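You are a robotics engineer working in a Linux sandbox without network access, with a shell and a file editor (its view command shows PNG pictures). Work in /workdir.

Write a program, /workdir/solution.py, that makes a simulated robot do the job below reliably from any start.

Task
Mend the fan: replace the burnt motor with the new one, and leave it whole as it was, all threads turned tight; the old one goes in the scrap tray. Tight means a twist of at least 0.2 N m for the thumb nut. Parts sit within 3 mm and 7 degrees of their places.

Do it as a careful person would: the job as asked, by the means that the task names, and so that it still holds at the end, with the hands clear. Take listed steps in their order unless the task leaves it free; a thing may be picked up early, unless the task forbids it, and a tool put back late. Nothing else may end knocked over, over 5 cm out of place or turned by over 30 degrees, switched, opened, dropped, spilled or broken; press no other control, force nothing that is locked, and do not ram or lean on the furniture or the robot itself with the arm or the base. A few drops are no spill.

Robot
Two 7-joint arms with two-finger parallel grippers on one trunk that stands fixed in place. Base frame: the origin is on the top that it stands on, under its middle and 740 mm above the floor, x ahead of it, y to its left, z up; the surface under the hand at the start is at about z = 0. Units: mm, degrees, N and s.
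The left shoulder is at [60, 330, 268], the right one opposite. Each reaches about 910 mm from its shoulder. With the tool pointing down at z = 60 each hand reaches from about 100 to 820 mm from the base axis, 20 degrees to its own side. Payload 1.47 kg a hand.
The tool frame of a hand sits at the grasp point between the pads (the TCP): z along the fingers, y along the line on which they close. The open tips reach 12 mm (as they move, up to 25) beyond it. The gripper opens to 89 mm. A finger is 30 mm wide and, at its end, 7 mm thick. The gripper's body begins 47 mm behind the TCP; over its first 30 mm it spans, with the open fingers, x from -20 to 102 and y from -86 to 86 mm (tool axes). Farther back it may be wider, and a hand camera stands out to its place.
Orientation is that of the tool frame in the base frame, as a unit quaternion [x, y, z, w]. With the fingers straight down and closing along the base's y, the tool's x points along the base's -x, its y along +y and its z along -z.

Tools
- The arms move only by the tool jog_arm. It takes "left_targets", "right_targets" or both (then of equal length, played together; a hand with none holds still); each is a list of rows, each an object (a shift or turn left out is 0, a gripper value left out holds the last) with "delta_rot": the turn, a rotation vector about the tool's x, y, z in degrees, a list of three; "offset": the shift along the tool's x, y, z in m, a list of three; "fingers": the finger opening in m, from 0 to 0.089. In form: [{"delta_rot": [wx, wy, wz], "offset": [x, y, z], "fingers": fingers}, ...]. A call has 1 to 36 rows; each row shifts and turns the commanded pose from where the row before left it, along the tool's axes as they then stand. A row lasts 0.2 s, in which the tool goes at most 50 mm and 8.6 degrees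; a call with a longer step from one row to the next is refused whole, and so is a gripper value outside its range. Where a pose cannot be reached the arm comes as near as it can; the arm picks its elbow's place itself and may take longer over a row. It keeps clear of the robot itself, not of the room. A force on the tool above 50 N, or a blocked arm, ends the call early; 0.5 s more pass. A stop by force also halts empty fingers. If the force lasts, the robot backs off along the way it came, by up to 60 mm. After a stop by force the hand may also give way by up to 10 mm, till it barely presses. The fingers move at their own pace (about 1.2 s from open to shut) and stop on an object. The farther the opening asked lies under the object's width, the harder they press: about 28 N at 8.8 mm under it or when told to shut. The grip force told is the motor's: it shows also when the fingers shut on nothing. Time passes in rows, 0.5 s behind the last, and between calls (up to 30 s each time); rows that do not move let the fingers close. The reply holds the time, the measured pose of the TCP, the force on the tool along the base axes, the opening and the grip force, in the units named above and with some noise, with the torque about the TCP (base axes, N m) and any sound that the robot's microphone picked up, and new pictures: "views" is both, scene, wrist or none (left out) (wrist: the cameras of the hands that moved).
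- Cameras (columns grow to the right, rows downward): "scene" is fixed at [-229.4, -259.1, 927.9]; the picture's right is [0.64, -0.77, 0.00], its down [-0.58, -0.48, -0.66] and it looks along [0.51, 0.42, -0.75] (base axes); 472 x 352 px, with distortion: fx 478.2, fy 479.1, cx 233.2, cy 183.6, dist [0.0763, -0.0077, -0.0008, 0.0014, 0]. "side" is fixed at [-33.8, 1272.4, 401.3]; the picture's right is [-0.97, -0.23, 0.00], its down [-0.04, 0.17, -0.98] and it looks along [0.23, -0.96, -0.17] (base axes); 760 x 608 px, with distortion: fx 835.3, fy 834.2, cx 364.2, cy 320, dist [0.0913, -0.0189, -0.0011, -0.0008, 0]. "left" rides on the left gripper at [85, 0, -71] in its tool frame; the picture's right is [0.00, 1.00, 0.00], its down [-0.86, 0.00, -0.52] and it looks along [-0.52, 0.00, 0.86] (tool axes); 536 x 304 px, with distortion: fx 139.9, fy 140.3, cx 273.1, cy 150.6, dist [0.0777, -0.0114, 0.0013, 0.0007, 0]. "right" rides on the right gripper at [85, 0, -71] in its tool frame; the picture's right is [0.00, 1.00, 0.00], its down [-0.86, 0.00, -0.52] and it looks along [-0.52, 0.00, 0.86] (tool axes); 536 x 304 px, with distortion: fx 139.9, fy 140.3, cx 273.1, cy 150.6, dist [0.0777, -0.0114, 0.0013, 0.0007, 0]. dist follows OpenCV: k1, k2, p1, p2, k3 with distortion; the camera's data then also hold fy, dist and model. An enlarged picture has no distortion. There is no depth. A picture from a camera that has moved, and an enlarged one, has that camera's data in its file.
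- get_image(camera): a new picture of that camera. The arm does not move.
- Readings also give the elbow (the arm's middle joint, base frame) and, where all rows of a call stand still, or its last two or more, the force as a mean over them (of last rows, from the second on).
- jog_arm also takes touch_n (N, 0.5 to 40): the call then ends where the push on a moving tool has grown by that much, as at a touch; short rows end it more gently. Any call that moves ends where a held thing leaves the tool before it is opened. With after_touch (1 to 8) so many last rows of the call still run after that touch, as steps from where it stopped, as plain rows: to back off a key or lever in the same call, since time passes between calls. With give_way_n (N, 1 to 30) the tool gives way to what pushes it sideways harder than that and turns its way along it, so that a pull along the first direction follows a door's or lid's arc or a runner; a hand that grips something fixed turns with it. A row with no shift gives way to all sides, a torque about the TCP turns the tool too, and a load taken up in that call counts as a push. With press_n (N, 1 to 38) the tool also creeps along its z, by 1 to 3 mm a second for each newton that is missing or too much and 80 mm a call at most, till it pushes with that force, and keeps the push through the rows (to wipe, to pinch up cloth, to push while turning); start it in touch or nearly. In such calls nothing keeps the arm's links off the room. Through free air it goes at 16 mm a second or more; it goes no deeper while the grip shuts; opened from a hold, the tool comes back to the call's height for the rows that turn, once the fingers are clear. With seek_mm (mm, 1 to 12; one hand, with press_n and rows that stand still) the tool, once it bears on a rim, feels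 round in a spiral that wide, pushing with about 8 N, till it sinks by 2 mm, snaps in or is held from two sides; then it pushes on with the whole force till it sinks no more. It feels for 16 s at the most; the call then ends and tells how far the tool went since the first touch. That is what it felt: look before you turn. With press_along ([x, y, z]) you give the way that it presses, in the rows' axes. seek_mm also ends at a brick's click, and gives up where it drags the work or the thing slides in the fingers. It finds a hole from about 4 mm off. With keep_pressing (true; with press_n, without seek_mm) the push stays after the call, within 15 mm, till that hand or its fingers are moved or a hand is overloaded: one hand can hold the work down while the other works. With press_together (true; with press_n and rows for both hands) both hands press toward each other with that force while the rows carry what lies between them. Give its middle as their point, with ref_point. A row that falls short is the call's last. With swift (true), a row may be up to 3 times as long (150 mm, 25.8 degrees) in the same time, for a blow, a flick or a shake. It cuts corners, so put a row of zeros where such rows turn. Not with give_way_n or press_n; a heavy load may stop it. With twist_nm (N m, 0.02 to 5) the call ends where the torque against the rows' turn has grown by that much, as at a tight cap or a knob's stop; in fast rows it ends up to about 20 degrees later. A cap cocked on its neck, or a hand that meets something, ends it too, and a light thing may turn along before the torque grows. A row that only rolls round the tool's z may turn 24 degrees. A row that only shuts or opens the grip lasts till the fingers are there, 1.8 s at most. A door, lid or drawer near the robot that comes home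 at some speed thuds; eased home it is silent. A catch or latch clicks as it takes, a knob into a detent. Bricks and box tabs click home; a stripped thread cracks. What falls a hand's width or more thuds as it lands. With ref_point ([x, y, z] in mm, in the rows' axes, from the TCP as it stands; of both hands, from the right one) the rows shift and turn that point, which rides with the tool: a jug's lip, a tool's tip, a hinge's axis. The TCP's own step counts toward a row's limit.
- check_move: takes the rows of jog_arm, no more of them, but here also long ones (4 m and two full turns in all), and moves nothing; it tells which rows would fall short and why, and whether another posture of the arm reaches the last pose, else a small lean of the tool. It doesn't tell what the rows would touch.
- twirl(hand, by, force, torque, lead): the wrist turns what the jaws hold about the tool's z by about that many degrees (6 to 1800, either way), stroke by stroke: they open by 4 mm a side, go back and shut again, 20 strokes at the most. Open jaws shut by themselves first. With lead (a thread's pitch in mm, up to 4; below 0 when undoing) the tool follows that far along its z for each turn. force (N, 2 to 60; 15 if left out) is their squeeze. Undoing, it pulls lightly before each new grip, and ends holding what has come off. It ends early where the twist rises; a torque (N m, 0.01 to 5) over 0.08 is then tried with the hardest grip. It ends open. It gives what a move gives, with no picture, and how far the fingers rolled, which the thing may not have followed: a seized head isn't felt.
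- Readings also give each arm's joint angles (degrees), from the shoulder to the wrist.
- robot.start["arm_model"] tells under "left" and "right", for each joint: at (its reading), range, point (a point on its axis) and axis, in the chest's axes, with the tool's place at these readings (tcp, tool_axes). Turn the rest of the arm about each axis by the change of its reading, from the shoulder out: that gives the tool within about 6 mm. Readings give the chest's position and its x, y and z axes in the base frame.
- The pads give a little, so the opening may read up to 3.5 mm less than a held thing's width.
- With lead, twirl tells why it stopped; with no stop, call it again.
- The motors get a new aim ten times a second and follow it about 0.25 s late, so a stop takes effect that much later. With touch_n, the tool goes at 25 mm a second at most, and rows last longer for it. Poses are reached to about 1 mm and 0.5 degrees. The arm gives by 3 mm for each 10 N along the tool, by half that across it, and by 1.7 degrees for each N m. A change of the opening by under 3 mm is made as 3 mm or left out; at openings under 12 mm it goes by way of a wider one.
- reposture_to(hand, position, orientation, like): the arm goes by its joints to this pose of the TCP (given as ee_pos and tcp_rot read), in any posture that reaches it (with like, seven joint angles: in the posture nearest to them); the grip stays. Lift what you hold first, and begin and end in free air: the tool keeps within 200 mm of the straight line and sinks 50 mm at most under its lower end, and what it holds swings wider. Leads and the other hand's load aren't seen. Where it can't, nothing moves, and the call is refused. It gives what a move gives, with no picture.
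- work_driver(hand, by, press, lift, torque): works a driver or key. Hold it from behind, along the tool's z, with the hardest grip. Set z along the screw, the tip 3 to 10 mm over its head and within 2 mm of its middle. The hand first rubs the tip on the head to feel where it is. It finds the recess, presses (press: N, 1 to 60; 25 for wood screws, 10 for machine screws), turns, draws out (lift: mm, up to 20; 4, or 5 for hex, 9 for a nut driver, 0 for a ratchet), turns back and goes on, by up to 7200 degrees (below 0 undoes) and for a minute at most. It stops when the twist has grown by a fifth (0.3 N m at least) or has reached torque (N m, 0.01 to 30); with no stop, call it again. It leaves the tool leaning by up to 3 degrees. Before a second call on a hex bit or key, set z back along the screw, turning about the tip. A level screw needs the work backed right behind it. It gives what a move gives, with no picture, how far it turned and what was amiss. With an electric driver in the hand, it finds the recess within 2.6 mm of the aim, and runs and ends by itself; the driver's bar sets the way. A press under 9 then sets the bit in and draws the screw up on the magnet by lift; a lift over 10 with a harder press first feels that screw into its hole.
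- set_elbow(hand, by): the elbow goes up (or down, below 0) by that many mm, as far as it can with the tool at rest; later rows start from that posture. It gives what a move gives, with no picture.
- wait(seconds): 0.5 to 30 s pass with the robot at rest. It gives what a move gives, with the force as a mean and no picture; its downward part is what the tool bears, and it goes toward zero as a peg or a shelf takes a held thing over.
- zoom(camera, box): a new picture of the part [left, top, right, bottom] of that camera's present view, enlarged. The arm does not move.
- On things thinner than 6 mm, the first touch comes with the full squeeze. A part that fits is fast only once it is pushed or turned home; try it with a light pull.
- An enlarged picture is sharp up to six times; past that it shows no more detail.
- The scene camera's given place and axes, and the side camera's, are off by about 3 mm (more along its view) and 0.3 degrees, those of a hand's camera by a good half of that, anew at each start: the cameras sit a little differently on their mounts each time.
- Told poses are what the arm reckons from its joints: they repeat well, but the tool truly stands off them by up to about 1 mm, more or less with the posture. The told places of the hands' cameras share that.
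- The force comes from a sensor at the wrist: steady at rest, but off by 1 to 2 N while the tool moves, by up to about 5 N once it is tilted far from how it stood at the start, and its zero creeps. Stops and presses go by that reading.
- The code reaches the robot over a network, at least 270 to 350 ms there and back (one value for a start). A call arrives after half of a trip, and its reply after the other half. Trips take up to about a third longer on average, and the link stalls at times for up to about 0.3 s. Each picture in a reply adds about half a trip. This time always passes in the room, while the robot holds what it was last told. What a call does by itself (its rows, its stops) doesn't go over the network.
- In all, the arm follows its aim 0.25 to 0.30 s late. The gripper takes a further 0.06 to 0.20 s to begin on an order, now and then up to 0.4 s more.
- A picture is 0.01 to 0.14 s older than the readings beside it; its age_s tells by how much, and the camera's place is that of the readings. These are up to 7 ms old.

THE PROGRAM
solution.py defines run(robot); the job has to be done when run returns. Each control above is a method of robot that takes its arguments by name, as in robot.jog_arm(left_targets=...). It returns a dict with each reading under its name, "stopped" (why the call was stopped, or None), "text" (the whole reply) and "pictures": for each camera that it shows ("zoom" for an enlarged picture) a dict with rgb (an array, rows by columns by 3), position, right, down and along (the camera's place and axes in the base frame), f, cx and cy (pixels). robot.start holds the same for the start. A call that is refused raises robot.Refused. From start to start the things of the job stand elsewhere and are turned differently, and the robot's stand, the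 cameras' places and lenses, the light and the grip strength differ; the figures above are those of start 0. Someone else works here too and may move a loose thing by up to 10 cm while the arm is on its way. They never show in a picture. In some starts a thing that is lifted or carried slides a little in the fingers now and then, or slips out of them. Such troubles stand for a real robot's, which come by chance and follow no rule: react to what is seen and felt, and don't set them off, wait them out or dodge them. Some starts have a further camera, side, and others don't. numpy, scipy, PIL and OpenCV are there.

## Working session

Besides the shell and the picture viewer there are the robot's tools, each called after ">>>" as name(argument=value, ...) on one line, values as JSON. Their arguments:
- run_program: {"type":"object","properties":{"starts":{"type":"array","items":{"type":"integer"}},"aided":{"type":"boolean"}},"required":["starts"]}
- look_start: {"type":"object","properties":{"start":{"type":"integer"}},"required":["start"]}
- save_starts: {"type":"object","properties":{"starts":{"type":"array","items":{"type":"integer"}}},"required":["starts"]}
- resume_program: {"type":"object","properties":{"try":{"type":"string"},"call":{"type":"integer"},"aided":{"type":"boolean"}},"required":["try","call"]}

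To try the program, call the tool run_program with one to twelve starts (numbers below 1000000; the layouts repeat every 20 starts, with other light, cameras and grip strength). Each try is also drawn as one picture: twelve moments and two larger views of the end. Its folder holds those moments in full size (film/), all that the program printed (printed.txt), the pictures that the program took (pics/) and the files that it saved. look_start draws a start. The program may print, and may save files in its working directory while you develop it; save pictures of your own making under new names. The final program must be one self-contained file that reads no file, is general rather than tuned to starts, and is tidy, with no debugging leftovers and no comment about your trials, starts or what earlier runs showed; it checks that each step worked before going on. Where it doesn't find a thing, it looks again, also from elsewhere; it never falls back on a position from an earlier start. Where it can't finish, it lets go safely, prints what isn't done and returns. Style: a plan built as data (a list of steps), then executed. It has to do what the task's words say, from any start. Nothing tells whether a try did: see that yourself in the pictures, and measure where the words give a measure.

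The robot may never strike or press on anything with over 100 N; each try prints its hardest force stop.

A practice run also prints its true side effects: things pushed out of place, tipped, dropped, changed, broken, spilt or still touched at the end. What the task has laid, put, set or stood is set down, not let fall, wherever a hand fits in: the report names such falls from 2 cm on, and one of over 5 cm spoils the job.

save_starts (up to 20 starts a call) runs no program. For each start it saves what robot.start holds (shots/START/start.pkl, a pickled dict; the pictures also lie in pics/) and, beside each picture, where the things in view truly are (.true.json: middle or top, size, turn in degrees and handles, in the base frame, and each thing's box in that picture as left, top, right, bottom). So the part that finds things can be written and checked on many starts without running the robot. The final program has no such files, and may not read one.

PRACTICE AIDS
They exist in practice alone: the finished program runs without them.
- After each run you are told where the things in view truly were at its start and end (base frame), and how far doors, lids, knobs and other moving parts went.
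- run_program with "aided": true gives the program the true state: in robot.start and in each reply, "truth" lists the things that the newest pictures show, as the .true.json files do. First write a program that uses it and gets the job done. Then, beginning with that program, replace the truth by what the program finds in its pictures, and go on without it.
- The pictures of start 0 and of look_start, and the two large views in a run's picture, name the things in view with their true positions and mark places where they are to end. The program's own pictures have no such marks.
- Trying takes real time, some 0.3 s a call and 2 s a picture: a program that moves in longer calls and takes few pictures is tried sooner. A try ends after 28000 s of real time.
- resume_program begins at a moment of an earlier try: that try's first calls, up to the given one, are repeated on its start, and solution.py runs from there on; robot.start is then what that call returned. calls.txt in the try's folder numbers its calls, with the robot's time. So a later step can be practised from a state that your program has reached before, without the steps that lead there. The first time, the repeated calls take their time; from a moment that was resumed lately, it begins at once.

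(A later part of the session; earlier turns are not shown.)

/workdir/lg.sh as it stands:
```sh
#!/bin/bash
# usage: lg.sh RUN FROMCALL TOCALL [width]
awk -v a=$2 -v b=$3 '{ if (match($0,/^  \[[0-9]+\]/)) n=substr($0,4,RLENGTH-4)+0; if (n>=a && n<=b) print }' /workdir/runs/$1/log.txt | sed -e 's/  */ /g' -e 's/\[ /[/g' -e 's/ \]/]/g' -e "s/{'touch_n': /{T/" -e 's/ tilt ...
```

```bash
cd /workdir && ./lg.sh 021_start0 349 506 190 | grep -v "jog_5 {T12}\|jog_[789] p" 
```

```text
 [350] t=1119 r repo p=[341.1 -53.6 205.] y-45 l0.1 F=[0.1 -0.2 -0.7] w=36.4 g=0.0 j=[43 -13 1 135 0 58 89] 
 [351] t=1121 r jog_2 [0.046] p=[341.4 -52.5 204.6] y-45 l0.2 F=[-0.1 -0.3 -0.6] w=46.0 g=0.1 j=[43 -13 2 134 0 58 89] 
 fit confirm #352 bridge s=1.00 like=1.00 [341.1 -52.1 0.] y-134.9 d=[0. 0.3 0.] [0. 0. -0.] ERR [0.1 -0.1 0.] 0.1
 [353] t=1123 r jog_3 p=[340.8 -51.5 125.1] y-45 l0.2 F=[0.1 -0.2 -0.3] w=46.0 g=0.1 j=[42 -5 2 141 0 44 90] 
 fit confirm #354 bridge s=1.00 like=1.00 [341. -52.6 0.] y-135.0 d=[-0.1 -0.5 0.] [0. 0. -0.] ERR [-0. -0.6 0.] 0.0
 [356] t=1126 r jog_2 p=[340.7 -52.9 51.4] y-45 l0.2 F=[0. -0.3 0.] w=46.3 g=0.1 j=[42 5 3 145 -1 30 90] 
 [357] t=1128 r jog_6 {T6} p=[340.8 -52.6 28.6] y-45 l0.2 F=[0. -0.4 -0.2] w=46.0 g=0.1 j=[42 9 3 145 -1 26 91] 
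 [358] t=1129 r jog_1 p=[340.9 -52.5 28.9] y-45 l0.2 F=[-0.1 -0.2 -0.2] w=46.0 g=0.0 j=[42 9 3 145 -1 26 91] 
 [359] t=1130 r jog_2 [0.0] p=[340.9 -52.5 28.9] y-45 l0.2 F=[0.2 -0.4 0.] w=34.1 g=27.7 j=[42 9 3 145 -1 26 91] 
 [362] t=1138 r repo {'LIKE': [75, -1, 0, 122, 0, 59, -15]} p=[177.4 109.7 205.4] y90 l0.2 F=[0.1 -0.2 -1.] w=34.1 g=28.3 j=[67 -1 8 122 0 59 -15] 
 fit confirm #363 frame s=0.97 like=0.80 [178.7 109.1 0.] y0.2 d=[0.8 -0.1 -0.] [-0. -0. -0.] ERR [1.7 0.1 0.] 0.2
 fit check_grip #364 bridge s=0.63 like=0.18 [178.4 109.3 176.3] y1.2 d=[-0.4 0.9 -0.] [-0.2 -0. 1.] ERR [0.4 0.3 0.3] 1.2
 fit check_grip #364 bridge s=0.86 like=0.19 [179. 109.9 177.5] y0.4 l0.7 d=[0.2 1.5 -1.2] [0.6 0. 0.2] ERR [1. 0.9 1.5] 0.4
 [366] t=1142 r jog_2 p=[177.5 108.9 127.8] y90 l0.6 F=[-0.5 -0.1 -1.1] w=34.1 g=28.0 j=[66 5 9 128 -2 47 -14] 
 [367] t=1149 r jog_32 {T4} p=[177. 109. 69.5] y90 l0.5 F=[0.4 -0.1 0.2] w=34.1 g=28.0 j=[66 12 9 131 -4 37 -12] @32 TOUCH 
 [368] t=1151 r jog_2 [0.046] p=[177.4 108.5 69.3] y90 l0.4 F=[0. -0.4 -0.2] w=46.3 g=0.1 j=[66 12 9 131 -4 37 -12] 
 fit confirm #371 frame s=0.98 like=0.86 [178.5 109.6 0.] y0.2 d=[-0.2 0.4 0.] [-0. -0. -0.] ERR [1.5 0.6 0.] 0.2
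 fit sits #372 bridge s=0.98 like=0.20 [178.5 109.8 42.5] y0.4 l0.6 d=[-0. 0.2 2.4] [0.6 0. 0.2] ERR [1.5 1.8 2.5] 0.4
== screw_on ['first nut'] call 372 real 1824 cpu 29
 [373] t=1159 r repo {'LIKE': [60, 10, 0, 108, 0, 61, -46]} p=[322.2 115.9 204.6] y105 l0.2 F=[0. -0.3 0.] w=46.3 g=0.1 j=[54 10 5 108 -1 61 -45] 
 [374] t=1161 r jog_2 [0.0368] p=[321.7 115.9 204.5] y105 l0.2 F=[0.1 -0.1 -0.1] w=36.4 g=0.0 j=[55 10 5 109 -1 61 -45] 
 fit confirm #375 first nut s=0.95 like=1.00 [322. 115.8 0.] y45.2 d=[0.5 -0.3 0.] [0. 0. 0.] ERR [2. 0.8 0.] 0.2
 [376] t=1163 r jog_3 p=[321.8 115.8 124.7] y105 l0.1 F=[0. -0.4 -0.8] w=36.4 g=0.0 j=[58 16 2 115 0 49 -45] 
 fit confirm #377 first nut s=0.90 like=1.00 [321.9 115.5 0.] y45.2 d=[-0.2 -0.3 0.] [0. 0. 0.] ERR [1.9 0.5 0.] 0.2
 [379] t=1166 r jog_2 p=[322. 115.2 57.] y105 l0.2 F=[0.3 -0.9 -0.6] w=36.4 g=0.1 j=[57 23 2 118 -1 40 -45] 
 [380] t=1168 r jog_7 {T6} p=[322.2 115.5 30.2] y105 l0.2 F=[0.1 -0.4 -0.3] w=36.4 g=0.1 j=[57 26 2 118 -2 36 -45] 
 [381] t=1169 r jog_1 p=[322.1 115.5 30.4] y105 l0.2 F=[0.2 -0.2 -0.2] w=36.4 g=0.1 j=[57 26 2 118 -2 36 -45] 
 [382] t=1171 r jog_2 [0.0] p=[322.1 115.5 30.4] y105 l0.2 F=[0.2 -0.3 -0.4] w=24.7 g=28.2 j=[57 26 2 118 -2 36 -45] 
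 [383] t=1173 r jog_4 {T12} p=[321.8 115.3 42.] y105 l0.2 F=[0.1 -0.3 -0.9] w=24.7 g=28.0 j=[57 25 2 118 -1 38 -45] 
 [385] t=1178 r repo {'LIKE': [73, -11, 0, 133, 0, 58, 13]} p=[178.5 55.6 205.1] y60 l0.3 F=[0.2 -0.2 -0.7] w=24.7 g=27.4 j=[69 -11 3 133 1 58 12] 
 fit confirm #386 frame s=0.97 like=0.84 [178.3 109.4 0.] y0.2 d=[-0.2 -0.1 0.] [0. 0. 0.] ERR [1.3 0.4 0.] 0.2
 fit check_grip #387 first nut s=0.74 like=0.29 [179.5 55. 174.4] y0.3 d=[-0.2 1.2 -0.2] [-0.4 0.2 -0.] ERR [0.5 -1. 0.4] 0.3
 fit check_grip #387 first nut s=0.79 like=0.30 [180.8 56.8 176.1] y0.3 l2.9 d=[2.1 1.5 -1.9] [1.6 -2.2 0.] ERR [1.8 0.8 2.1] 0.3
 [389] t=1182 r jog_3 p=[178.4 56.7 109.5] y60 l0.3 F=[0.3 -0.1 -0.4] w=24.7 g=27.8 j=[68 -2 5 141 0 41 13] 
 [390] t=1183 r jog_1 p=[177.4 55.5 109.] y60 l0.6 F=[0.3 -0.3 -0.7] w=24.7 g=27.5 j=[68 -2 5 141 1 40 12] 
 [391] t=1186 r jog_15 {T4} p=[177.2 55.3 95.9] y60 l0.6 F=[0.5 -0.8 -0.4] w=24.7 g=27.8 j=[68 0 5 142 0 38 12] @9 TOUCH 
 [393] t=1191 r jog_5 p=[176.7 55.3 204.] y60 l0.6 F=[0.1 -0.2 -0.8] w=24.7 g=27.4 j=[67 -12 6 134 2 58 12] 
 fit confirm #394 frame s=0.97 like=0.84 [178.6 109.4 0.] y0.2 d=[0.3 -0.1 0.] [-0. -0. -0.] ERR [1.6 0.4 0.] 0.2
 fit check_grip #395 first nut s=0.77 like=0.32 [177.7 54.5 173.5] y0.3 l1.2 d=[-0.3 0.3 -0.2] [-1.1 0.6 0.] ERR [0.7 -1.5 -0.5] 0.3
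 fit check_grip #395 first nut s=0.84 like=0.33 [179.2 57.4 176.1] y0.2 l3.9 d=[3. 0.1 -2.8] [3.4 -1.5 0.] ERR [2.2 1.4 2.1] 0.2
 [397] t=1194 r jog_3 p=[177.1 55.4 105.] y60 l3.3 F=[0. 0. -0.7] w=24.7 g=28.1 j=[66 1 7 138 0 45 12] 
 [398] t=1195 r jog_1 p=[175.8 54.3 105.8] y60 l3.3 F=[0.1 -0.1 -0.7] w=24.7 g=27.7 j=[66 0 7 138 0 45 12] 
 [399] t=1196 r jog_1 p=[177.8 55.7 106.7] y60 l3.3 F=[0. 0.1 -0.5] w=24.7 g=28.0 j=[66 0 7 138 0 45 13] 
 [400] t=1200 r jog_15 {T4} p=[177.3 55.5 88.] y60 l3.3 F=[0.7 0.6 0.4] w=24.7 g=27.5 j=[66 3 7 139 0 42 13] @12 TOUCH 
 [401] t=1201 r jog_2 [0.0368] p=[177.3 55.5 87.9] y60 l3.3 F=[0. 0. -0.1] w=36.9 g=0.0 j=[66 3 7 139 0 42 13] 
 [402] t=1267 r twir {'by': 1800, 'force': 30, 'lead': 1.0, 'torque': 0.3} p=[176.4 56.1 84.6] y-81 l3.2 F=[-0.1 -0.2 -0.3] w=37.2 g=0.0 j=[48 4 25 139 -2 41 156] fingers rolled: 1040.0 | st
 [403] t=1331 r twir {'by': 1800, 'force': 30, 'lead': 1.0, 'torque': 0.3} p=[176.2 55.3 81.9] y-81 l3.2 F=[-0.1 0. -0.2] w=36.9 g=0.0 j=[44 4 29 139 -2 41 156] fingers rolled: 900.0 | strok
 [404] t=1369 r twir {'by': 1800, 'force': 30, 'lead': 1.0, 'torque': 0.3} p=[176.2 54.9 79.] y67 l3.2 F=[0.1 0.2 -0.2] w=36.9 g=0.0 j=[36 5 37 139 -4 40 8] the twist at the wrist rose to th
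 [406] t=1374 r jog_6 p=[176. 54. 205.] y67 l3.0 F=[-0.3 0.1 -0.2] w=36.9 g=0.2 j=[36 -11 35 130 8 62 0] 
 fit confirm #407 frame s=0.40 like=0.47 [175. 112.4 0.] y-3.1 d=[-3.6 3.1 0.] [-0. -0. -3.3] ERR [-9. 4.4 0.] 5.9
 search ['FRAME'] [(0.75, [183.0, 107.0], 81), (0.19, [241.0, 3.0], 69), (0.18, [75.0, 57.0], 21)]
 fit confirm #409 frame s=0.92 like=0.75 [185.3 108.6 0.] y-8.6 d=[2.8 1.2 0.] [0. 0. 0.4] ERR [1.3 0.6 0.] 0.4
!! Beginning a step again: the frame has been moved
== screw_on ['second nut'] call 409 real 2155 cpu 31
 [410] t=1379 r repo {'LIKE': [56, 0, 0, 121, 0, 59, -4]} p=[321.2 52.4 204.6] y60 l0.0 F=[0.3 -0.1 -0.4] w=36.9 g=0.1 j=[49 0 6 121 0 59 -4] 
 fit confirm #411 second nut s=0.90 like=1.00 [320.9 52. 0.] y0.1 d=[-0. 0.1 0.] [0. 0. 0.] ERR [0.9 0. 0.] 0.1
 [412] t=1381 r jog_3 p=[320.9 52.5 124.1] y60 l0.0 F=[0.2 0.1 -0.6] w=36.9 g=0.0 j=[49 7 7 127 -1 46 -4] 
 [413] t=1382 r jog_1 p=[320.7 52.2 125.7] y60 l0.2 F=[0. -0.1 -0.4] w=36.9 g=0.0 j=[49 7 7 127 -1 46 -4] 
 fit confirm #414 second nut s=0.94 like=1.00 [321. 51.6 0.] y0.1 d=[0.1 -0.4 0.] [0. 0. 0.] ERR [1. -0.4 0.] 0.1
 [416] t=1384 r jog_2 p=[321.1 51.1 58.] y60 l0.0 F=[0. 0.2 -0.3] w=36.9 g=0.0 j=[49 14 7 130 -3 36 -2] 
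 [417] t=1387 r jog_7 {T6} p=[321. 50.8 30.9] y60 l0.0 F=[-0.2 -0.2 -0.5] w=36.9 g=0.1 j=[49 18 7 130 -4 31 -2] 
 [418] t=1388 r jog_1 p=[320.9 50.9 31.1] y60 l0.0 F=[-0.1 -0.2 -0.4] w=36.9 g=0.0 j=[49 18 7 130 -4 31 -2] 
 [419] t=1390 r jog_2 [0.0] p=[320.9 50.9 31.1] y60 l0.0 F=[-0.2 -0.1 -0.4] w=23.9 g=27.7 j=[49 18 7 130 -4 31 -2] 
 [420] t=1392 r jog_4 {T12} p=[320.7 50.7 43.] y60 l0.0 F=[0.1 -0.1 -1.1] w=23.9 g=27.9 j=[48 17 7 130 -4 33 -2] 
 [422] t=1396 r repo p=[193.8 162.5 205.] y51 l0.3 F=[0.2 -0.1 -1.] w=23.9 g=28.1 j=[73 9 2 110 0 61 24] 
 fit confirm #423 frame s=0.95 like=0.80 [185.4 108.3 0.] y-8.6 d=[0. -0.3 0.] [0. 0. 0.] ERR [1.4 0.3 0.] 0.4
 fit check_grip #424 second nut s=0.81 like=0.32 [194.4 161.5 174.2] y-8.9 l0.3 d=[-0.5 1.1 -0.1] [-0.5 0.3 0.] ERR [1.4 -0.5 0.2] 0.1
 fit check_grip #424 second nut s=0.79 like=0.32 [194.6 161.6 174.4] y-8.9 d=[-0.3 1.2 -0.3] [-0.5 0.2 -0.] ERR [1.6 -0.4 0.4] 0.1
 [426] t=1400 r jog_3 p=[193.3 163.1 108.9] y51 l0.5 F=[0. -0.1 -1.] w=23.9 g=28.0 j=[72 16 3 118 -1 46 25] 
 [427] t=1401 r jog_1 p=[192.4 162.4 108.9] y52 l0.7 F=[0. -0.2 -1.2] w=23.9 g=28.3 j=[72 16 3 118 -1 46 24] 
 [428] t=1404 r jog_15 {T4} p=[192.4 162. 96.4] y52 l0.6 F=[-0.1 -0.9 -0.7] w=23.9 g=28.1 j=[72 17 3 119 -1 44 24] @9 TOUCH 
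 [430] t=1409 r jog_5 p=[191.9 162. 204.2] y52 l0.6 F=[0. -0.2 -1.] w=23.9 g=28.4 j=[71 8 4 111 -1 60 24] 
 fit confirm #431 frame s=0.96 like=0.78 [185.3 108.2 0.] y-8.6 d=[-0.1 -0.1 0.] [0. 0. -0.] ERR [1.3 0.2 0.] 0.4
 fit check_grip #432 second nut s=0.77 like=0.39 [193. 161. 173.6] y-8.3 l0.9 d=[0.1 0.3 -0.2] [-0.8 0.5 0.] ERR [1. -1. 0.6] -0.3 tilt 1
 fit check_grip #432 second nut s=0.84 like=0.30 [194.2 162.4 175.1] y-8.3 l2.9 d=[2. 0.4 -1.7] [2.8 -0.7 0.] ERR [2.2 0.4 2.1] -0.3 tilt 1
 [434] t=1412 r jog_3 p=[191.3 161.9 106.6] y51 l2.2 F=[-0.2 0.2 -1.2] w=23.9 g=27.7 j=[70 18 5 115 -2 50 25] 
 [435] t=1413 r jog_1 p=[191.5 163.3 107.3] y51 l2.2 F=[0.1 0.1 -0.9] w=23.9 g=28.5 j=[71 18 5 115 -2 50 25] 
 [436] t=1415 r jog_1 p=[192.5 162.4 106.9] y51 l2.4 F=[-0.1 0.1 -1.] w=23.9 g=28.7 j=[70 18 5 115 -2 50 25] 
 [437] t=1418 r jog_15 {T4} p=[192.3 162.3 88.9] y51 l2.4 F=[0.2 -0.6 -0.1] w=23.9 g=27.4 j=[70 20 5 116 -2 47 25] @11 TOUCH 
 [438] t=1420 r jog_2 [0.0368] p=[192.3 162.3 88.9] y51 l2.3 F=[0.2 -0.1 -0.4] w=37.2 g=0.1 j=[70 20 5 116 -2 47 25] 
 [439] t=1486 r twir {'by': 1800, 'force': 30, 'lead': 1.0, 'torque': 0.3} p=[193. 162.9 86.3] y-89 l2.9 F=[-0.2 0. -0.3] w=35.9 g=0.0 j=[73 20 2 115 0 48 164] fingers rolled: 1040.0 | strok
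 [440] t=1550 r twir {'by': 1800, 'force': 30, 'lead': 1.0, 'torque': 0.3} p=[192.6 162.8 82.7] y-79 l2.9 F=[0. 0.1 -0.5] w=35.9 g=0.1 j=[69 20 6 116 -1 47 155] fingers rolled: 890.0 | strok
 [441] t=1589 r twir {'by': 1800, 'force': 30, 'lead': 1.0, 'torque': 0.3} p=[192.6 162.4 81.6] y72 l2.9 F=[0. 0. -0.8] w=35.9 g=0.0 j=[46 23 30 115 -14 48 12] the twist at the wrist rose to
 [443] t=1593 r jog_6 p=[192.3 161.4 204.5] y72 l2.9 F=[0.2 0. -0.7] w=35.9 g=0.1 j=[44 12 33 107 -6 65 7] 
 fit confirm #444 frame s=0.97 like=0.81 [185.1 108.6 0.] y-8.6 d=[-0.1 0.4 0.] [0. 0. 0.] ERR [1.1 0.6 0.] 0.4
 fit sits #445 second nut s=0.93 like=0.00 [193. 162.3 54.2] y-8.6 l1.3 d=[-0.1 0.4 2.2] [-0.4 1.2 -0.] ERR [1. 0.3 2.2] 0.4
== put_in ['wheel'] call 445 real 2508 cpu 33
 [446] t=1597 r repo p=[213.7 -74.1 204.1] y-0 l0.2 F=[0.3 0. -0.5] w=35.9 g=0.1 j=[33 -36 23 151 15 64 46] 
 [447] t=1599 r jog_2 [0.03] p=[213.7 -74.6 205.2] y-0 l0.1 F=[0.1 -0.1 -0.4] w=29.9 g=0.1 j=[33 -36 23 150 15 64 46] 
 fit confirm #448 wheel s=0.95 like=1.00 [214.1 -74. 0.] y-0.3 d=[0.2 0. 0.] [0. 0. -0.] ERR [0.2 0.1 0.] -0.3
 [449] t=1601 r jog_3 p=[214.2 -73.9 125.] y-0 l0.1 F=[-0.1 -0.2 -0.7] w=29.9 g=0.0 j=[33 -28 27 159 17 47 46] 
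 fit confirm #450 wheel s=0.94 like=1.00 [214. -74.1 0.] y-0.3 d=[-0.1 -0.1 0.] [0. 0. 0.] ERR [0.1 -0. 0.] -0.3
 [452] t=1603 r jog_2 p=[213.7 -73.8 82.7] y-0 l0.1 F=[-0.1 -0.2 -0.6] w=29.9 g=0.0 j=[32 -20 30 162 17 37 47] 
 [453] t=1605 r jog_1 p=[214.5 -74.6 84.2] y-0 l0.1 F=[0.2 -0.1 -0.5] w=29.9 g=0.1 j=[32 -20 30 162 17 37 47] 
 [454] t=1608 r jog_10 {T6} p=[214. -74.5 44.8] y-0 l0.1 F=[0. -0.4 -0.5] w=29.9 g=0.1 j=[30 -11 32 163 14 27 50] 
 [455] t=1609 r jog_1 p=[214.2 -74.3 45.1] y-0 l0.1 F=[0. -0.4 -0.4] w=29.9 g=0.0 j=[30 -11 32 163 14 27 50] 
 [456] t=1611 r jog_2 [0.0] p=[214.2 -74.3 45.1] y-0 l0.1 F=[0.1 -0.3 -0.5] w=17.9 g=28.4 j=[30 -11 32 163 14 27 50] 
 [459] t=1617 r repo {'LIKE': [74, -1, 0, 122, 0, 59, 11]} p=[185.1 108.5 204.2] y63 l0.3 F=[-0.1 -0.4 -0.7] w=17.9 g=27.6 j=[68 -1 6 122 0 59 11] 
 fit confirm #460 frame s=0.77 like=0.67 [184.6 108.4 0.] y-8.7 d=[-0.5 -0.1 0.] [0. 0. -0.1] ERR [0.6 0.4 0.] 0.3
 fit check_grip #461 wheel s=0.83 like=0.43 [186.1 107.9 160.2] y62.8 l0.6 d=[-0.2 1. -0.2] [0. 0.7 -0.3] ERR [0.5 -0.4 0.2] -1.2
 fit check_grip #461 wheel s=0.87 like=0.40 [186.4 108.3 161.2] y62.9 d=[0.3 1.1 -1.2] [0.1 0.4 -0.2] ERR [0.9 0. 1.2] -1.1
 [463] t=1620 r jog_2 p=[183.3 108.4 144.4] y63 l0.7 F=[0. -0.2 -0.9] w=17.9 g=27.7 j=[68 3 7 128 0 48 12] 
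 [464] t=1625 r jog_18 {T4} p=[184.1 109.1 115.] y63 l0.7 F=[0.1 -0.9 0.] w=17.9 g=28.1 j=[67 6 7 130 -1 43 12] @18 TOUCH 
 [465] t=1627 r jog_2 [0.03] p=[184.1 109.1 115.] y63 l0.7 F=[-0.1 -0.4 -0.7] w=29.6 g=0.1 j=[67 6 7 130 -1 43 12] 
 [467] t=1631 r jog_4 p=[183.5 108.5 205.6] y63 l0.7 F=[0. -0.5 -0.8] w=29.6 g=0.1 j=[66 -2 8 123 0 58 11] 
 fit confirm #468 frame s=0.95 like=0.88 [185.3 108.7 -0.] y-8.6 d=[0.7 0.3 -0.] [0. 0. 0.] ERR [1.3 0.7 -0.] 0.4
 fit sits #469 wheel s=0.89 like=0.27 [185.4 109. 70.5] y63.1 l0.4 d=[0.1 0.3 0.5] [0.3 0.2 0.2] ERR [0.8 -0.3 0.5] -0.9
== snap_on ['guard'] call 469 real 2552 cpu 34
 [470] t=1635 r repo p=[416.7 -101.4 295.7] y24 l0.6 F=[0.3 -0.7 -0.2] w=29.6 g=0.1 j=[29 -11 4 118 0 73 8] 
 [471] t=1637 r repo p=[426. -386.1 379.5] y-14 l0.1 F=[0. -0.2 -0.5] w=29.6 g=0.1 j=[-8 -20 0 112 0 88 5] 
 [472] t=1640 l repo p=[320.1 472.4 204.4] y-29 l0.3 F=[0.1 0.3 -0.2] w=44.5 g=0.1 j=[-26 -34 -2 151 -2 63 -57] 
 fit confirm #473 guard s=0.77 like=1.00 [320.6 473.1 0.] y0.6 d=[0.2 0.4 0.] [0. 0. 0.] ERR [0.6 0.1 0.] 0.6
 [474] t=1642 l jog_3 p=[320.4 472.9 124.4] y-29 l0.3 F=[-0.1 0.3 0.] w=44.5 g=0.2 j=[-26 -25 -3 159 -2 46 -56] 
 fit confirm #475 guard s=0.80 like=1.00 [320.6 472.8 0.] y0.5 d=[0.1 -0.3 0.] [0. 0. -0.1] ERR [0.6 -0.2 0.] 0.5
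 [477] t=1645 l jog_2 p=[320.6 472.7 72.8] y-29 l0.3 F=[0. 0.3 -0.3] w=44.5 g=0.1 j=[-25 -16 -4 163 -2 34 -56] 
 [478] t=1648 l jog_9 {T6} p=[320.7 473. 38.7] y-29 l0.2 F=[0. 0.2 0.] w=44.5 g=0.0 j=[-25 -8 -4 164 -2 25 -57] 
 [479] t=1649 l jog_1 p=[320.6 472.9 38.5] y-29 l0.2 F=[-0.1 0.1 -0.1] w=44.5 g=0.0 j=[-25 -8 -4 164 -2 25 -57] 
 [480] t=1651 l jog_2 [0.0] p=[320.7 472.9 38.6] y-30 l0.2 F=[0.1 0.2 -0.1] w=31.7 g=28.0 j=[-25 -8 -4 164 -2 25 -57] 
 [483] t=1658 l repo p=[324.2 253.7 206.5] y-34 l0.1 F=[-0.1 0.4 -0.5] w=31.7 g=27.8 j=[17 -39 0 154 0 65 -18] 
 [484] t=1660 l repo p=[184.6 109. 205.] y-39 l0.2 F=[0. 0.1 -0.6] w=31.7 g=28.0 j=[59 -44 2 157 1 67 21] 
 fit confirm #485 frame s=0.86 like=0.74 [184.4 108.2 -0.] y-8.5 d=[-0.9 -0.5 0.] [0. 0. 0.2] ERR [0.4 0.2 -0.] 0.5
 fit check_grip #486 guard s=0.88 like=0.47 [184.2 108.4 166.4] y-8.9 l0.5 d=[0.2 0.7 0.3] [-0.3 -0.5 -0.3] ERR [0.2 -0.6 0.4] 0.1
 fit check_grip #486 guard s=0.88 like=0.47 [184.1 108.6 165.8] y-9.0 l0.4 d=[-0.1 0.7 0.9] [-0.1 -0.5 -0.3] ERR [0.1 -0.4 -0.2] 0.0
 [488] t=1663 l jog_2 p=[184.7 108.9 157.5] y-38 l0.3 F=[-0.1 0.2 -0.5] w=31.7 g=27.7 j=[58 -41 2 163 2 58 21] 
 [489] t=1667 l jog_13 {T4} p=[184.9 108.1 138.2] y-38 l0.3 F=[-0.2 0.5 1.] w=31.7 g=27.7 j=[58 -38 2 165 2 53 21] @13 TOUCH 
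 [490] t=1668 l jog_2 p=[185.1 107.9 137.9] y-38 l0.6 F=[-2.8 0.4 6.2] w=31.7 g=27.5 j=[58 -38 2 165 2 53 20] 
 [491] t=1669 l jog_1 p=[185.1 107.8 137.9] y-38 l0.5 F=[-0.9 2.7 9.] w=31.7 g=28.1 j=[58 -38 2 165 2 53 20] 
 [492] t=1671 l jog_2 p=[185. 107.7 137.7] y-38 l0.5 F=[-1. 5.7 17.5] w=31.7 g=28.5 j=[58 -38 2 165 2 53 20] 
 [493] t=1672 l jog_1 p=[184.9 107.9 136.9] y-38 l0.5 F=[-4. 4.5 20.3] w=31.7 g=27.8 j=[58 -38 2 166 2 53 20] heard: snap
 [494] t=1673 l jog_3 p=[184.9 107.9 136.9] y-38 l0.5 F=[0.6 -3.6 6.2] w=31.7 g=27.8 j=[58 -38 2 166 2 53 20] 
 [495] t=1675 l jog_1 p=[184.6 108.2 136.9] y-38 l0.5 F=[2.8 -1.4 2.7] w=31.7 g=27.8 j=[58 -38 2 166 2 53 20] 
 [496] t=1676 l jog_1 p=[184.4 108.5 136.7] y-38 l0.5 F=[0.6 -4.4 0.2] w=31.7 g=27.6 j=[58 -38 2 166 2 53 20] 
 [497] t=1677 l jog_1 p=[184.4 108.5 136.7] y-38 l0.5 F=[1.9 -1.1 2.] w=31.7 g=28.3 j=[58 -38 2 166 2 53 20] 
 [498] t=1678 l jog_1 p=[184.4 108.5 136.7] y-38 l0.5 F=[2.1 -1.5 1.7] w=31.7 g=27.4 j=[58 -38 2 166 2 53 20] 
 [499] t=1680 l jog_13 {T3} p=[184.4 108.5 136.7] y-38 l0.5 F=[0.8 -0.3 0.5] w=31.7 g=27.4 j=[58 -38 2 166 2 53 20] @3 TOUCH 
 [500] t=1681 l jog_2 [0.044] p=[183.7 109.3 136.7] y-38 l0.6 F=[0.2 0. -0.3] w=43.2 g=0.0 j=[58 -38 2 166 2 53 20] 
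 [502] t=1685 l jog_3 p=[184. 109.5 205.6] y-38 l0.5 F=[0.2 0.2 -0.2] w=43.7 g=0.0 j=[58 -44 3 157 2 68 20] 
 fit confirm #503 frame s=0.92 like=0.79 [183.6 108.8 -0.] y-8.3 d=[-0.7 0.5 -0.] [0. 0. 0.2] ERR [-0.4 -0.2 -0.] -0.3
 fit sits #504 guard s=0.90 like=0.74 [183.4 108.9 97.8] y-8.4 l0.3 d=[-0.2 0.1 -0.2] [-0.1 -0.3 -0.2] ERR [-0.6 -0.1 -0.2] -0.4
== clear_hands [] call 504 real 2631 cpu 37
 [505] t=1689 l repo p=[371. 284.1 299.4] y13 l0.6 F=[0. 0.2 -0.2] w=43.2 g=0.0 j=[6 -32 1 135 1 78 20] 
 [506] t=1691 l repo p=[323. 590.1 379.9] y65 l0.1 F=[-0.4 0.2 -0.2] w=43.2 g=0.0 j=[-44 -20 0 112 0 88 20] 
```

```bash
cd /workdir && grep -n "twir" runs/021_start{0,9,16,17,18,2}/log.txt | sed -e 's/  */ /g' -e "s/{'by'.*}//" | cut -c6-330; grep -n -B6 -A6 "has been moved" runs/021_start2/log.txt | sed -e 's/  */ /g' | cut -c1-200
```

```text
021_start0/log.txt:140: [117] t=292 r twir  p=[179.9 56.9 84.5] y-140 l0.4 F=[ 0. -0.4 0.1] w=37.2 g=0.0 j=[ 42 2 31 142 -2 36 -146] fingers rolled: -821.0 | strokes: 7
021_start0/log.txt:141: [118] t=354 r twir  p=[180.2 56.5 86. ] y-129 l0.6 F=[-0.1 -0.2 -0.2] w=35.9 g=0.1 j=[ 36 2 36 141 -1 37 -158] fingers rolled: -730.0 | strokes: 5
021_start0/log.txt:142: [119] t=432 r twir  p=[179.8 57.3 88.6] y-139 l1.0 F=[-0.1 0. -0.2] w=35.9 g=0.0 j=[ 33 2 40 140 -2 39 -146] fingers rolled: -890.0 | strokes: 6
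021_start0/log.txt:143: [120] t=450 r twir  p=[179.5 56.5 93.5] y-130 l1.1 F=[-0.2 0. -0.6] w=23.7 g=28.3 j=[ 33 1 40 140 -2 40 -156] it has come off its thread and is still held fingers rolled: -190.0 | strokes: 2 | stopped: it has come off its thread and is still held
021_start0/log.txt:160: [140] t=551 r twir  p=[179.3 164.6 85.7] y-90 l0.6 F=[ 0.1 -0.3 -0.2] w=37.2 g=0.1 j=[ 23 32 58 117 -36 50 -169] fingers rolled: -930.0 | strokes: 6
021_start0/log.txt:161: [141] t=614 r twir  p=[178.9 164.2 87.8] y-90 l0.5 F=[-0.1 0. 0.1] w=37.2 g=0.0 j=[ 20 36 62 116 -40 53 -166] fingers rolled: -720.0 | strokes: 5
021_start0/log.txt:162: [142] t=686 r twir  p=[178.1 164.2 91.2] y169 l0.7 F=[-0.1 0. -0.2] w=35.9 g=0.0 j=[ 33 25 46 117 -24 48 -76] fingers rolled: -621.0 | strokes: 6
021_start0/log.txt:163: [143] t=726 r twir  p=[178.2 163.5 96.6] y-90 l0.9 F=[ 0. -0.3 -0.5] w=23.9 g=28.3 j=[ 18 36 65 115 -40 56 -166] it has come off its thread and is still held fingers rolled: -282.0 | strokes: 6 | stopped: it has come off its thread and is still held
021_start0/log.txt:414: [402] t=1267 r twir  p=[176.4 56.1 84.6] y-81 l3.2 F=[-0.1 -0.2 -0.3] w=37.2 g=0.0 j=[ 48 4 25 139 -2 41 156] fingers rolled: 1040.0 | strokes: 7
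021_start0/log.txt:415: [403] t=1331 r twir  p=[176.2 55.3 81.9] y-81 l3.2 F=[-0.1 0. -0.2] w=36.9 g=0.0 j=[ 44 4 29 139 -2 41 156] fingers rolled: 900.0 | strokes: 6
021_start0/log.txt:416: [404] t=1369 r twir  p=[176.2 54.9 79. ] y67 l3.2 F=[ 0.1 0.2 -0.2] w=36.9 g=0.0 j=[ 36 5 37 139 -4 40 8] the twist at the wrist rose to the torque asked for fingers rolled: 252.0 | strokes: 4 | stopped: the twist at the wrist rose to the torque asked for
021_start0/log.txt:452: [439] t=1486 r twir  p=[193. 162.9 86.3] y-89 l2.9 F=[-0.2 0. -0.3] w=35.9 g=0.0 j=[ 73 20 2 115 0 48 164] fingers rolled: 1040.0 | strokes: 7
021_start0/log.txt:453: [440] t=1550 r twir  p=[192.6 162.8 82.7] y-79 l2.9 F=[ 0. 0.1 -0.5] w=35.9 g=0.1 j=[ 69 20 6 116 -1 47 155] fingers rolled: 890.0 | strokes: 6
021_start0/log.txt:454: [441] t=1589 r twir  p=[192.6 162.4 81.6] y72 l2.9 F=[ 0. 0. -0.8] w=35.9 g=0.0 j=[ 46 23 30 115 -14 48 12] the twist at the wrist rose to the torque asked for fingers rolled: 258.0 | strokes: 4 | stopped: the twist at the wrist rose to the torque asked for
021_start9/log.txt:123: [101] t=246 l twir  p=[179. 8.8 84.4] y90 l0.3 F=[ 0.5 0.3 -0.2] w=37.2 g=0.1 j=[ 29 -12 42 153 14 36 149] fingers rolled: -870.0 | strokes: 6
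021_start9/log.txt:124: [102] t=309 l twir  p=[178.9 8.8 86.5] y130 l0.8 F=[ 0.6 0.1 -0.4] w=35.9 g=0.2 j=[ 6 -23 67 153 34 41 175] fingers rolled: -760.0 | strokes: 5
021_start9/log.txt:125: [103] t=355 l twir  p=[177.4 9.2 95.2] y131 l1.1 F=[ 0.2 0.1 -1.1] w=23.7 g=27.8 j=[ 4 -28 68 152 38 45 172] it has come off its thread and is still held fingers rolled: -540.0 | strokes: 4 | stopped: it has come off its thread and is still held
021_start9/log.txt:146: [127] t=473 r twir  p=[180.2 117.8 85.2] y-120 l0.6 F=[ 0. -0.4 0.2] w=37.2 g=0.1 j=[ 24 18 52 129 -21 42 -150] fingers rolled: -901.0 | strokes: 7
021_start9/log.txt:147: [128] t=548 r twir  p=[180.1 117. 89.3] y-89 l0.9 F=[ 0.2 -0.3 -0.1] w=35.9 g=0.1 j=[ 12 25 65 127 -30 46 -174] fingers rolled: -930.0 | strokes: 6
021_start9/log.txt:148: [129] t=580 r twir  p=[180.9 117.4 95.7] y-89 l0.7 F=[ 0.1 -0.1 -0.5] w=23.7 g=28.0 j=[ 6 31 72 126 -38 51 -169] it has come off its thread and is still held fingers rolled: -360.0 | strokes: 3 | stopped: it has come off its thread and is still held
021_start9/log.txt:626: [601] t=1424 l twir  p=[179.5 10.7 85.1] y129 l0.8 F=[ 1.4 0.2 -0.4] w=38.0 g=0.1 j=[ 64 -10 5 155 2 35 -163] fingers rolled: 1160.0 | strokes: 7
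021_start9/log.txt:627: [602] t=1488 l twir  p=[178.6 10.4 82.9] y139 l0.4 F=[ 1.5 0.3 -0.5] w=38.0 g=0.1 j=[ 58 -9 12 154 4 35 -154] fingers rolled: 890.0 | strokes: 6
021_start9/log.txt:628: [603] t=1515 l twir  p=[178.6 11.1 82.3] y-151 l0.5 F=[ 1.6 0.1 -0.6] w=38.0 g=0.1 j=[ 50 -10 20 154 6 35 -87] the twist at the wrist rose to the torque asked for fingers rolled: 154.0 | strokes: 3 | stopped: the twist at the wrist rose to the torque asked for
021_start16/log.txt:122: [100] t=252 r twir  p=[179.7 57.4 85. ] y-130 l0.4 F=[0.1 0.1 0. ] w=37.2 g=0.1 j=[ 42 2 31 142 -1 36 -156] fingers rolled: -831.0 | strokes: 7
021_start16/log.txt:123: [101] t=328 r twir  p=[179.1 57.5 87.5] y-131 l0.6 F=[0. 0.4 0.1] w=36.0 g=0.2 j=[ 35 2 38 141 -2 38 -155] fingers rolled: -900.0 | strokes: 6
021_start16/log.txt:124: [102] t=374 r twir  p=[179.6 58.2 94. ] y-131 l0.8 F=[-0.1 0.4 -0.5] w=23.6 g=27.8 j=[ 33 1 40 140 -2 39 -154] it has come off its thread and is still held fingers rolled: -540.0 | strokes: 4 | stopped: it has come off its thread and is still held
021_start16/log.txt:141: [122] t=473 r twir  p=[179.5 165. 85.3] y-90 l1.1 F=[0.3 0.3 0. ] w=37.2 g=0.0 j=[ 22 33 58 117 -36 50 -169] fingers rolled: -930.0 | strokes: 6
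021_start16/log.txt:142: [123] t=536 r twir  p=[179.2 164.6 87.1] y-90 l0.8 F=[0. 0.4 0. ] w=37.2 g=0.1 j=[ 19 36 63 116 -40 53 -167] fingers rolled: -720.0 | strokes: 5
021_start16/log.txt:143: [124] t=582 r twir  p=[178.9 165.1 93.7] y-90 l0.3 F=[ 0. 0.5 -0.7] w=23.6 g=28.5 j=[ 18 36 64 116 -41 55 -166] it has come off its thread and is still held fingers rolled: -540.0 | strokes: 4 | stopped: it has come off its thread and is still held
021_start17/log.txt:119: [97] t=231 l twir  p=[180.5 -42.4 84.8] y81 l0.4 F=[-0.5 0.2 -0.4] w=37.1 g=0.0 j=[ 45 0 27 144 0 37 153] fingers rolled: -861.0 | strokes: 7
021_start17/log.txt:120: [98] t=306 l twir  p=[181.3 -42.8 86.8] y81 l0.7 F=[-0.2 -0.8 -0.3] w=36.0 g=0.1 j=[ 38 -1 34 144 2 37 151] fingers rolled: -900.0 | strokes: 6
021_start17/log.txt:121: [99] t=377 l twir  p=[181. -42.9 88.4] y-77 l1.2 F=[-0.6 0.2 -0.1] w=36.7 g=0.1 j=[ 37 -1 35 144 3 38 -7] fingers rolled: -622.0 | strokes: 6
021_start17/log.txt:122: [100] t=427 l twir  p=[180.8 -42.1 94.4] y83 l1.4 F=[-0.4 -0.2 -0.3] w=24.8 g=28.0 j=[ 34 -2 37 144 5 38 151] it has come off its thread and is still held fingers rolled: -580.0 | strokes: 6 | stopped: it has come off its thread and is still held
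021_start17/log.txt:139: [120] t=520 l twir  p=[179.2 65.6 85.1] y130 l1.1 F=[-0.4 -0.5 -0.9] w=37.1 g=0.0 j=[ 18 -30 52 162 37 44 168] fingers rolled: -790.0 | strokes: 5
021_start17/log.txt:140: [121] t=583 l twir  p=[179.7 65.7 87.1] y130 l0.4 F=[-0.2 -0.5 -1.2] w=37.1 g=0.0 j=[ 14 -34 57 161 40 46 166] fingers rolled: -720.0 | strokes: 5
021_start17/log.txt:141: [122] t=643 l twir  p=[179.4 64.2 94.3] y130 l0.4 F=[-0.4 -1. -1.3] w=23.8 g=27.7 j=[ 13 -37 58 160 42 49 166] it has come off its thread and is still held fingers rolled: -720.0 | strokes: 5 | stopped: it has come off its thread and is still held
021_start18/log.txt:121: [99] t=242 l twir  p=[180.2 -43. 85.4] y80 l0.7 F=[ 0. 0. -0.5] w=37.2 g=0.1 j=[ 46 0 26 143 0 38 152] fingers rolled: -861.0 | strokes: 7
021_start18/log.txt:122: [100] t=318 l twir  p=[178.9 -44. 88.2] y80 l0.4 F=[ 0.4 0.2 -0.8] w=36.0 g=0.0 j=[ 38 -1 34 144 1 38 152] fingers rolled: -900.0 | strokes: 6
021_start18/log.txt:123: [101] t=390 l twir  p=[180.1 -44.6 89.7] y-62 l0.5 F=[ 0.2 0.1 -0.5] w=36.0 g=0.2 j=[ 37 -1 35 143 1 38 9] fingers rolled: -639.0 | strokes: 6
021_start18/log.txt:124: [102] t=426 l twir  p=[179.9 -43.8 89.5] y-79 l0.5 F=[ 0.1 0.1 -0.2] w=36.9 g=0.0 j=[ 37 -1 35 143 1 38 -8] it turns too hard, or the strokes slip, at about 0.45 N m fingers rolled: -144.0 | strokes: 5 | stopped: it turns too hard, or the strokes slip, at about 0.45 N m
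021_start18/log.txt:133: [111] t=481 l twir  p=[178.5 -36.6 89. ] y79 l0.5 F=[ 0. -0.3 -1.2] w=23.9 g=28.1 j=[ 52 -2 20 145 2 38 150] it has come off its thread and is still held fingers rolled: -381.0 | strokes: 4 | stopped: it has come off its thread and is still held
021_start18/log.txt:155: [135] t=598 l twir  p=[139.1 57.4 86.4] y130 l0.9 F=[ 0.1 0. -0.5] w=37.2 g=0.1 j=[ 21 -38 59 162 46 48 170] fingers rolled: -950.0 | strokes: 6
021_start18/log.txt:156: [136] t=675 l twir  p=[138.6 57. 88.6] y130 l0.7 F=[-0.1 -0.3 -0.4] w=36.0 g=0.1 j=[ 19 -41 62 162 47 51 170] fingers rolled: -900.0 | strokes: 6
021_start18/log.txt:157: [137] t=722 l twir  p=[137.1 57.3 95.8] y130 l0.6 F=[-0.5 0.1 -0.6] w=23.6 g=28.2 j=[ 19 -43 61 161 46 54 170] it has come off its thread and is still held fingers rolled: -540.0 | strokes: 4 | stopped: it has come off its thread and is still held
021_start2/log.txt:128: [106] t=260 l twir  p=[180.3 -45. 85.5] y80 l0.7 F=[0.1 0.1 0.8] w=37.2 g=0.2 j=[ 46 0 27 143 0 38 152] fingers rolled: -861.0 | strokes: 7
021_start2/log.txt:129: [107] t=338 l twir  p=[179.9 -44.3 88. ] y80 l0.7 F=[-0.3 0.3 0.6] w=35.9 g=0.0 j=[ 38 -1 34 144 2 36 150] fingers rolled: -900.0 | strokes: 6
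021_start2/log.txt:130: [108] t=383 l twir  p=[179.9 -43.7 93.8] y79 l0.5 F=[-0.2 0.4 0.1] w=23.6 g=28.4 j=[ 35 -2 37 144 2 37 150] it has come off its thread and is still held fingers rolled: -540.0 | strokes: 4 | stopped: it has come off its thread and is still held
021_start2/log.txt:147: [128] t=477 l twir  p=[179.8 62.9 84.8] y130 l0.4 F=[-0.4 0.2 0. ] w=37.2 g=0.0 j=[ 18 -30 53 162 36 43 170] fingers rolled: -790.0 | strokes: 5
021_start2/log.txt:148: [129] t=553 l twir  p=[178.1 63.1 87.4] y130 l0.5 F=[-0.3 0.2 0.4] w=37.2 g=0.1 j=[ 13 -34 59 161 40 47 166] fingers rolled: -900.0 | strokes: 6
021_start2/log.txt:149: [130] t=617 l twir  p=[179.1 63.9 89.3] y130 l0.3 F=[-0.1 0.1 0.6] w=35.9 g=0.1 j=[ 12 -35 59 160 42 48 165] fingers rolled: -720.0 | strokes: 5
021_start2/log.txt:150: [131] t=688 l twir  p=[176.7 60. 91.1] y129 l0.1 F=[-0.2 -0.1 0.6] w=36.9 g=0.1 j=[ 13 -35 59 160 42 48 165] fingers rolled: -721.0 | strokes: 6
021_start2/log.txt:151: [132] t=745 l twir  p=[176.8 60.3 97.6] y139 l0.5 F=[ 0.1 -0.3 0.1] w=24.9 g=28.3 j=[ 8 -41 62 159 46 54 170] it has come off its thread and is still held fingers rolled: -551.0 | strokes: 6 | stopped: it has come off its thread and is still held
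164- [147] t=774 l repo p=[466.3 331.1 379.9] y105 l0.0 F=[-0.3 -0.2 0.2] w=36.9 g=0.1 j=[ -2 -13 2 106 0 87 104] 
165- [148] t=778 l repo p=[179.1 9.5 205. ] y-90 l0.0 F=[ 0.1 -0.2 0.7] w=36.9 g=0.2 j=[ 68 -24 2 144 1 60 -21] 
166- [149] t=780 l jog_2 [0.046] p=[179.6 9.8 204.8] y-90 l0.0 F=[ 0.1 -0.1 0.4] w=46.0 g=0.0 j=[ 68 -24 2 144 1 60 -21] 
167- fit confirm #150 frame s=0.16 like=0.44 [172.9 13.3 -0.1] y2.4 d=[-6.6 3.6 0. ] [0. 0. 2.4] ERR [-23.1 3.3 -0.1] -18.6 tilt 0
168- search ['FRAME'] [(0.92, [196.0, 10.0], 21), (0.23, [102.0, 84.0], 87), (0.2, [86.0, -36.0], 18)]
169- fit confirm #152 frame s=0.91 like=0.92 [196.5 9.3 0. ] y21.6 d=[ 0.9 -0.4 0. ] [0. 0. 0.6] ERR [ 0.5 -0.7 0. ] 0.6 tilt 0
170:!! Beginning a step again: the frame has been moved
171- [153] t=784 l repo p=[196.7 8.8 205.1] y-68 l0.0 F=[-0.1 -0.4 0.6] w=46.0 g=0.1 j=[ 68 -22 -1 143 0 59 -1] 
172- fit confirm #154 frame s=0.96 like=0.84 [196.4 9.5 0. ] y21.6 d=[-0.1 0.2 0. ] [0. 0. 0.] ERR [ 0.4 -0.5 0. ] 0.6 tilt 0
173- [156] t=786 l jog_3 p=[195.8 9.5 91.5] y-68 l0.2 F=[-0.2 0.3 0.7] w=46.0 g=0.1 j=[ 67 -9 0 152 0 37 -2] 
174- [157] t=789 l jog_6 {'touch_n': 6} p=[196.3 9.2 68.4] y-68 l0.2 F=[-0.1 -0.2 0.6] w=46.0 g=0.1 j=[ 67 -5 0 153 0 32 -2] 
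175- [158] t=790 l jog_1 p=[196.3 9.1 68.8] y-68 l0.0 F=[-0.1 0.1 0.7] w=46.0 g=0.0 j=[ 67 -5 0 153 0 32 -2] 
176- [159] t=792 l jog_2 [0.0] p=[196.3 9.1 68.8] y-68 l0.0 F=[-0.2 -0.1 0.8] w=34.0 g=28.2 j=[ 67 -5 0 153 0 32 -2] 
--
178- [161] t=798 l jog_4 {'touch_n': 12} p=[196.4 10. 129. ] y-68 l0.0 F=[-0.1 -0.3 0.1] w=34.0 g=27.8 j=[ 66 -15 1 150 0 45 -2] 
179- [162] t=800 l jog_4 p=[196.1 9.6 204.8] y-68 l0.0 F=[ 0. -0.1 -0.3] w=34.0 g=27.5 j=[ 68 -22 -1 143 0 59 -1] 
180- [163] t=803 l repo p=[352.7 202.4 205.4] y-57 l0.3 F=[-0.1 -0.3 -0.3] w=34.0 g=28.0 j=[ 27 -29 -3 148 -2 61 -32] 
181- [164] t=805 l repo {'LIKE': [-8, -2, 0, 123, 0, 59, -53]} p=[509. 392.9 204.7] y-45 l0.3 F=[-0.1 -0.2 -0.1] w=34.0 g=28.4 j=[ -4 -2 -4 123 0 59 -53] 
182- fit confirm #167 leaflet s=0.07 like=0.25 [390.2 54.2 0. ] y-1.4 d=[-7.8 -0.8 0. ] [0. 0. 1.6] ERR [-69.8 -14.8 0. ] 13.6 tilt 0
183- search ['LEAFLET'] [(0.13, [444.0, 3.0], -15), (0.09, [288.0, 207.0], 111), (0.05, [522.0, 223.0], 84)]
184:!! Beginning a step again: the leaflet has been moved
185- [169] t=811 l repo {'LIKE': [-17, -3, 0, 124, 0, 59, -107]} p=[487.3 456.6 205.2] y-90 l0.4 F=[-0.1 -0.2 -0.1] w=34.0 g=28.3 j=[ -7 -3 -9 124 -1 59 -106] 
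186- [173] t=816 l jog_6 p=[488.1 456.7 74.5] y-90 l0.1 F=[-0.1 -0.2 -0.1] w=34.0 g=27.9 j=[ -8 10 -8 133 2 37 -108] 
187- [174] t=818 l jog_7 {'touch_n': 4} p=[488.6 457. 41.9] y-90 l0.1 F=[ 0. 0.2 -0.1] w=34.0 g=27.8 j=[ -8 15 -8 134 4 32 -109] 
188- [175] t=821 l jog_13 {'touch_n': 2.5} p=[488.8 456.8 30.5] y-90 l0.1 F=[ 0.2 -0.3 1.5] w=34.0 g=27.9 j=[ -9 16 -8 134 4 30 -110] stopped in row 11 (left hand): TOUCH 
189- [176] t=822 l jog_2 [0.046] p=[488.8 456.8 30.5] y-90 l0.1 F=[-0.2 0. 0.7] w=46.4 g=0.0 j=[ -9 16 -8 134 4 30 -110] 
190- [177] t=825 l jog_5 {'touch_n': 12} p=[487.8 456.9 42.3] y-90 l0.1 F=[-0.1 0. 0.3] w=46.4 g=0.0 j=[ -8 14 -8 134 4 32 -109] 
```

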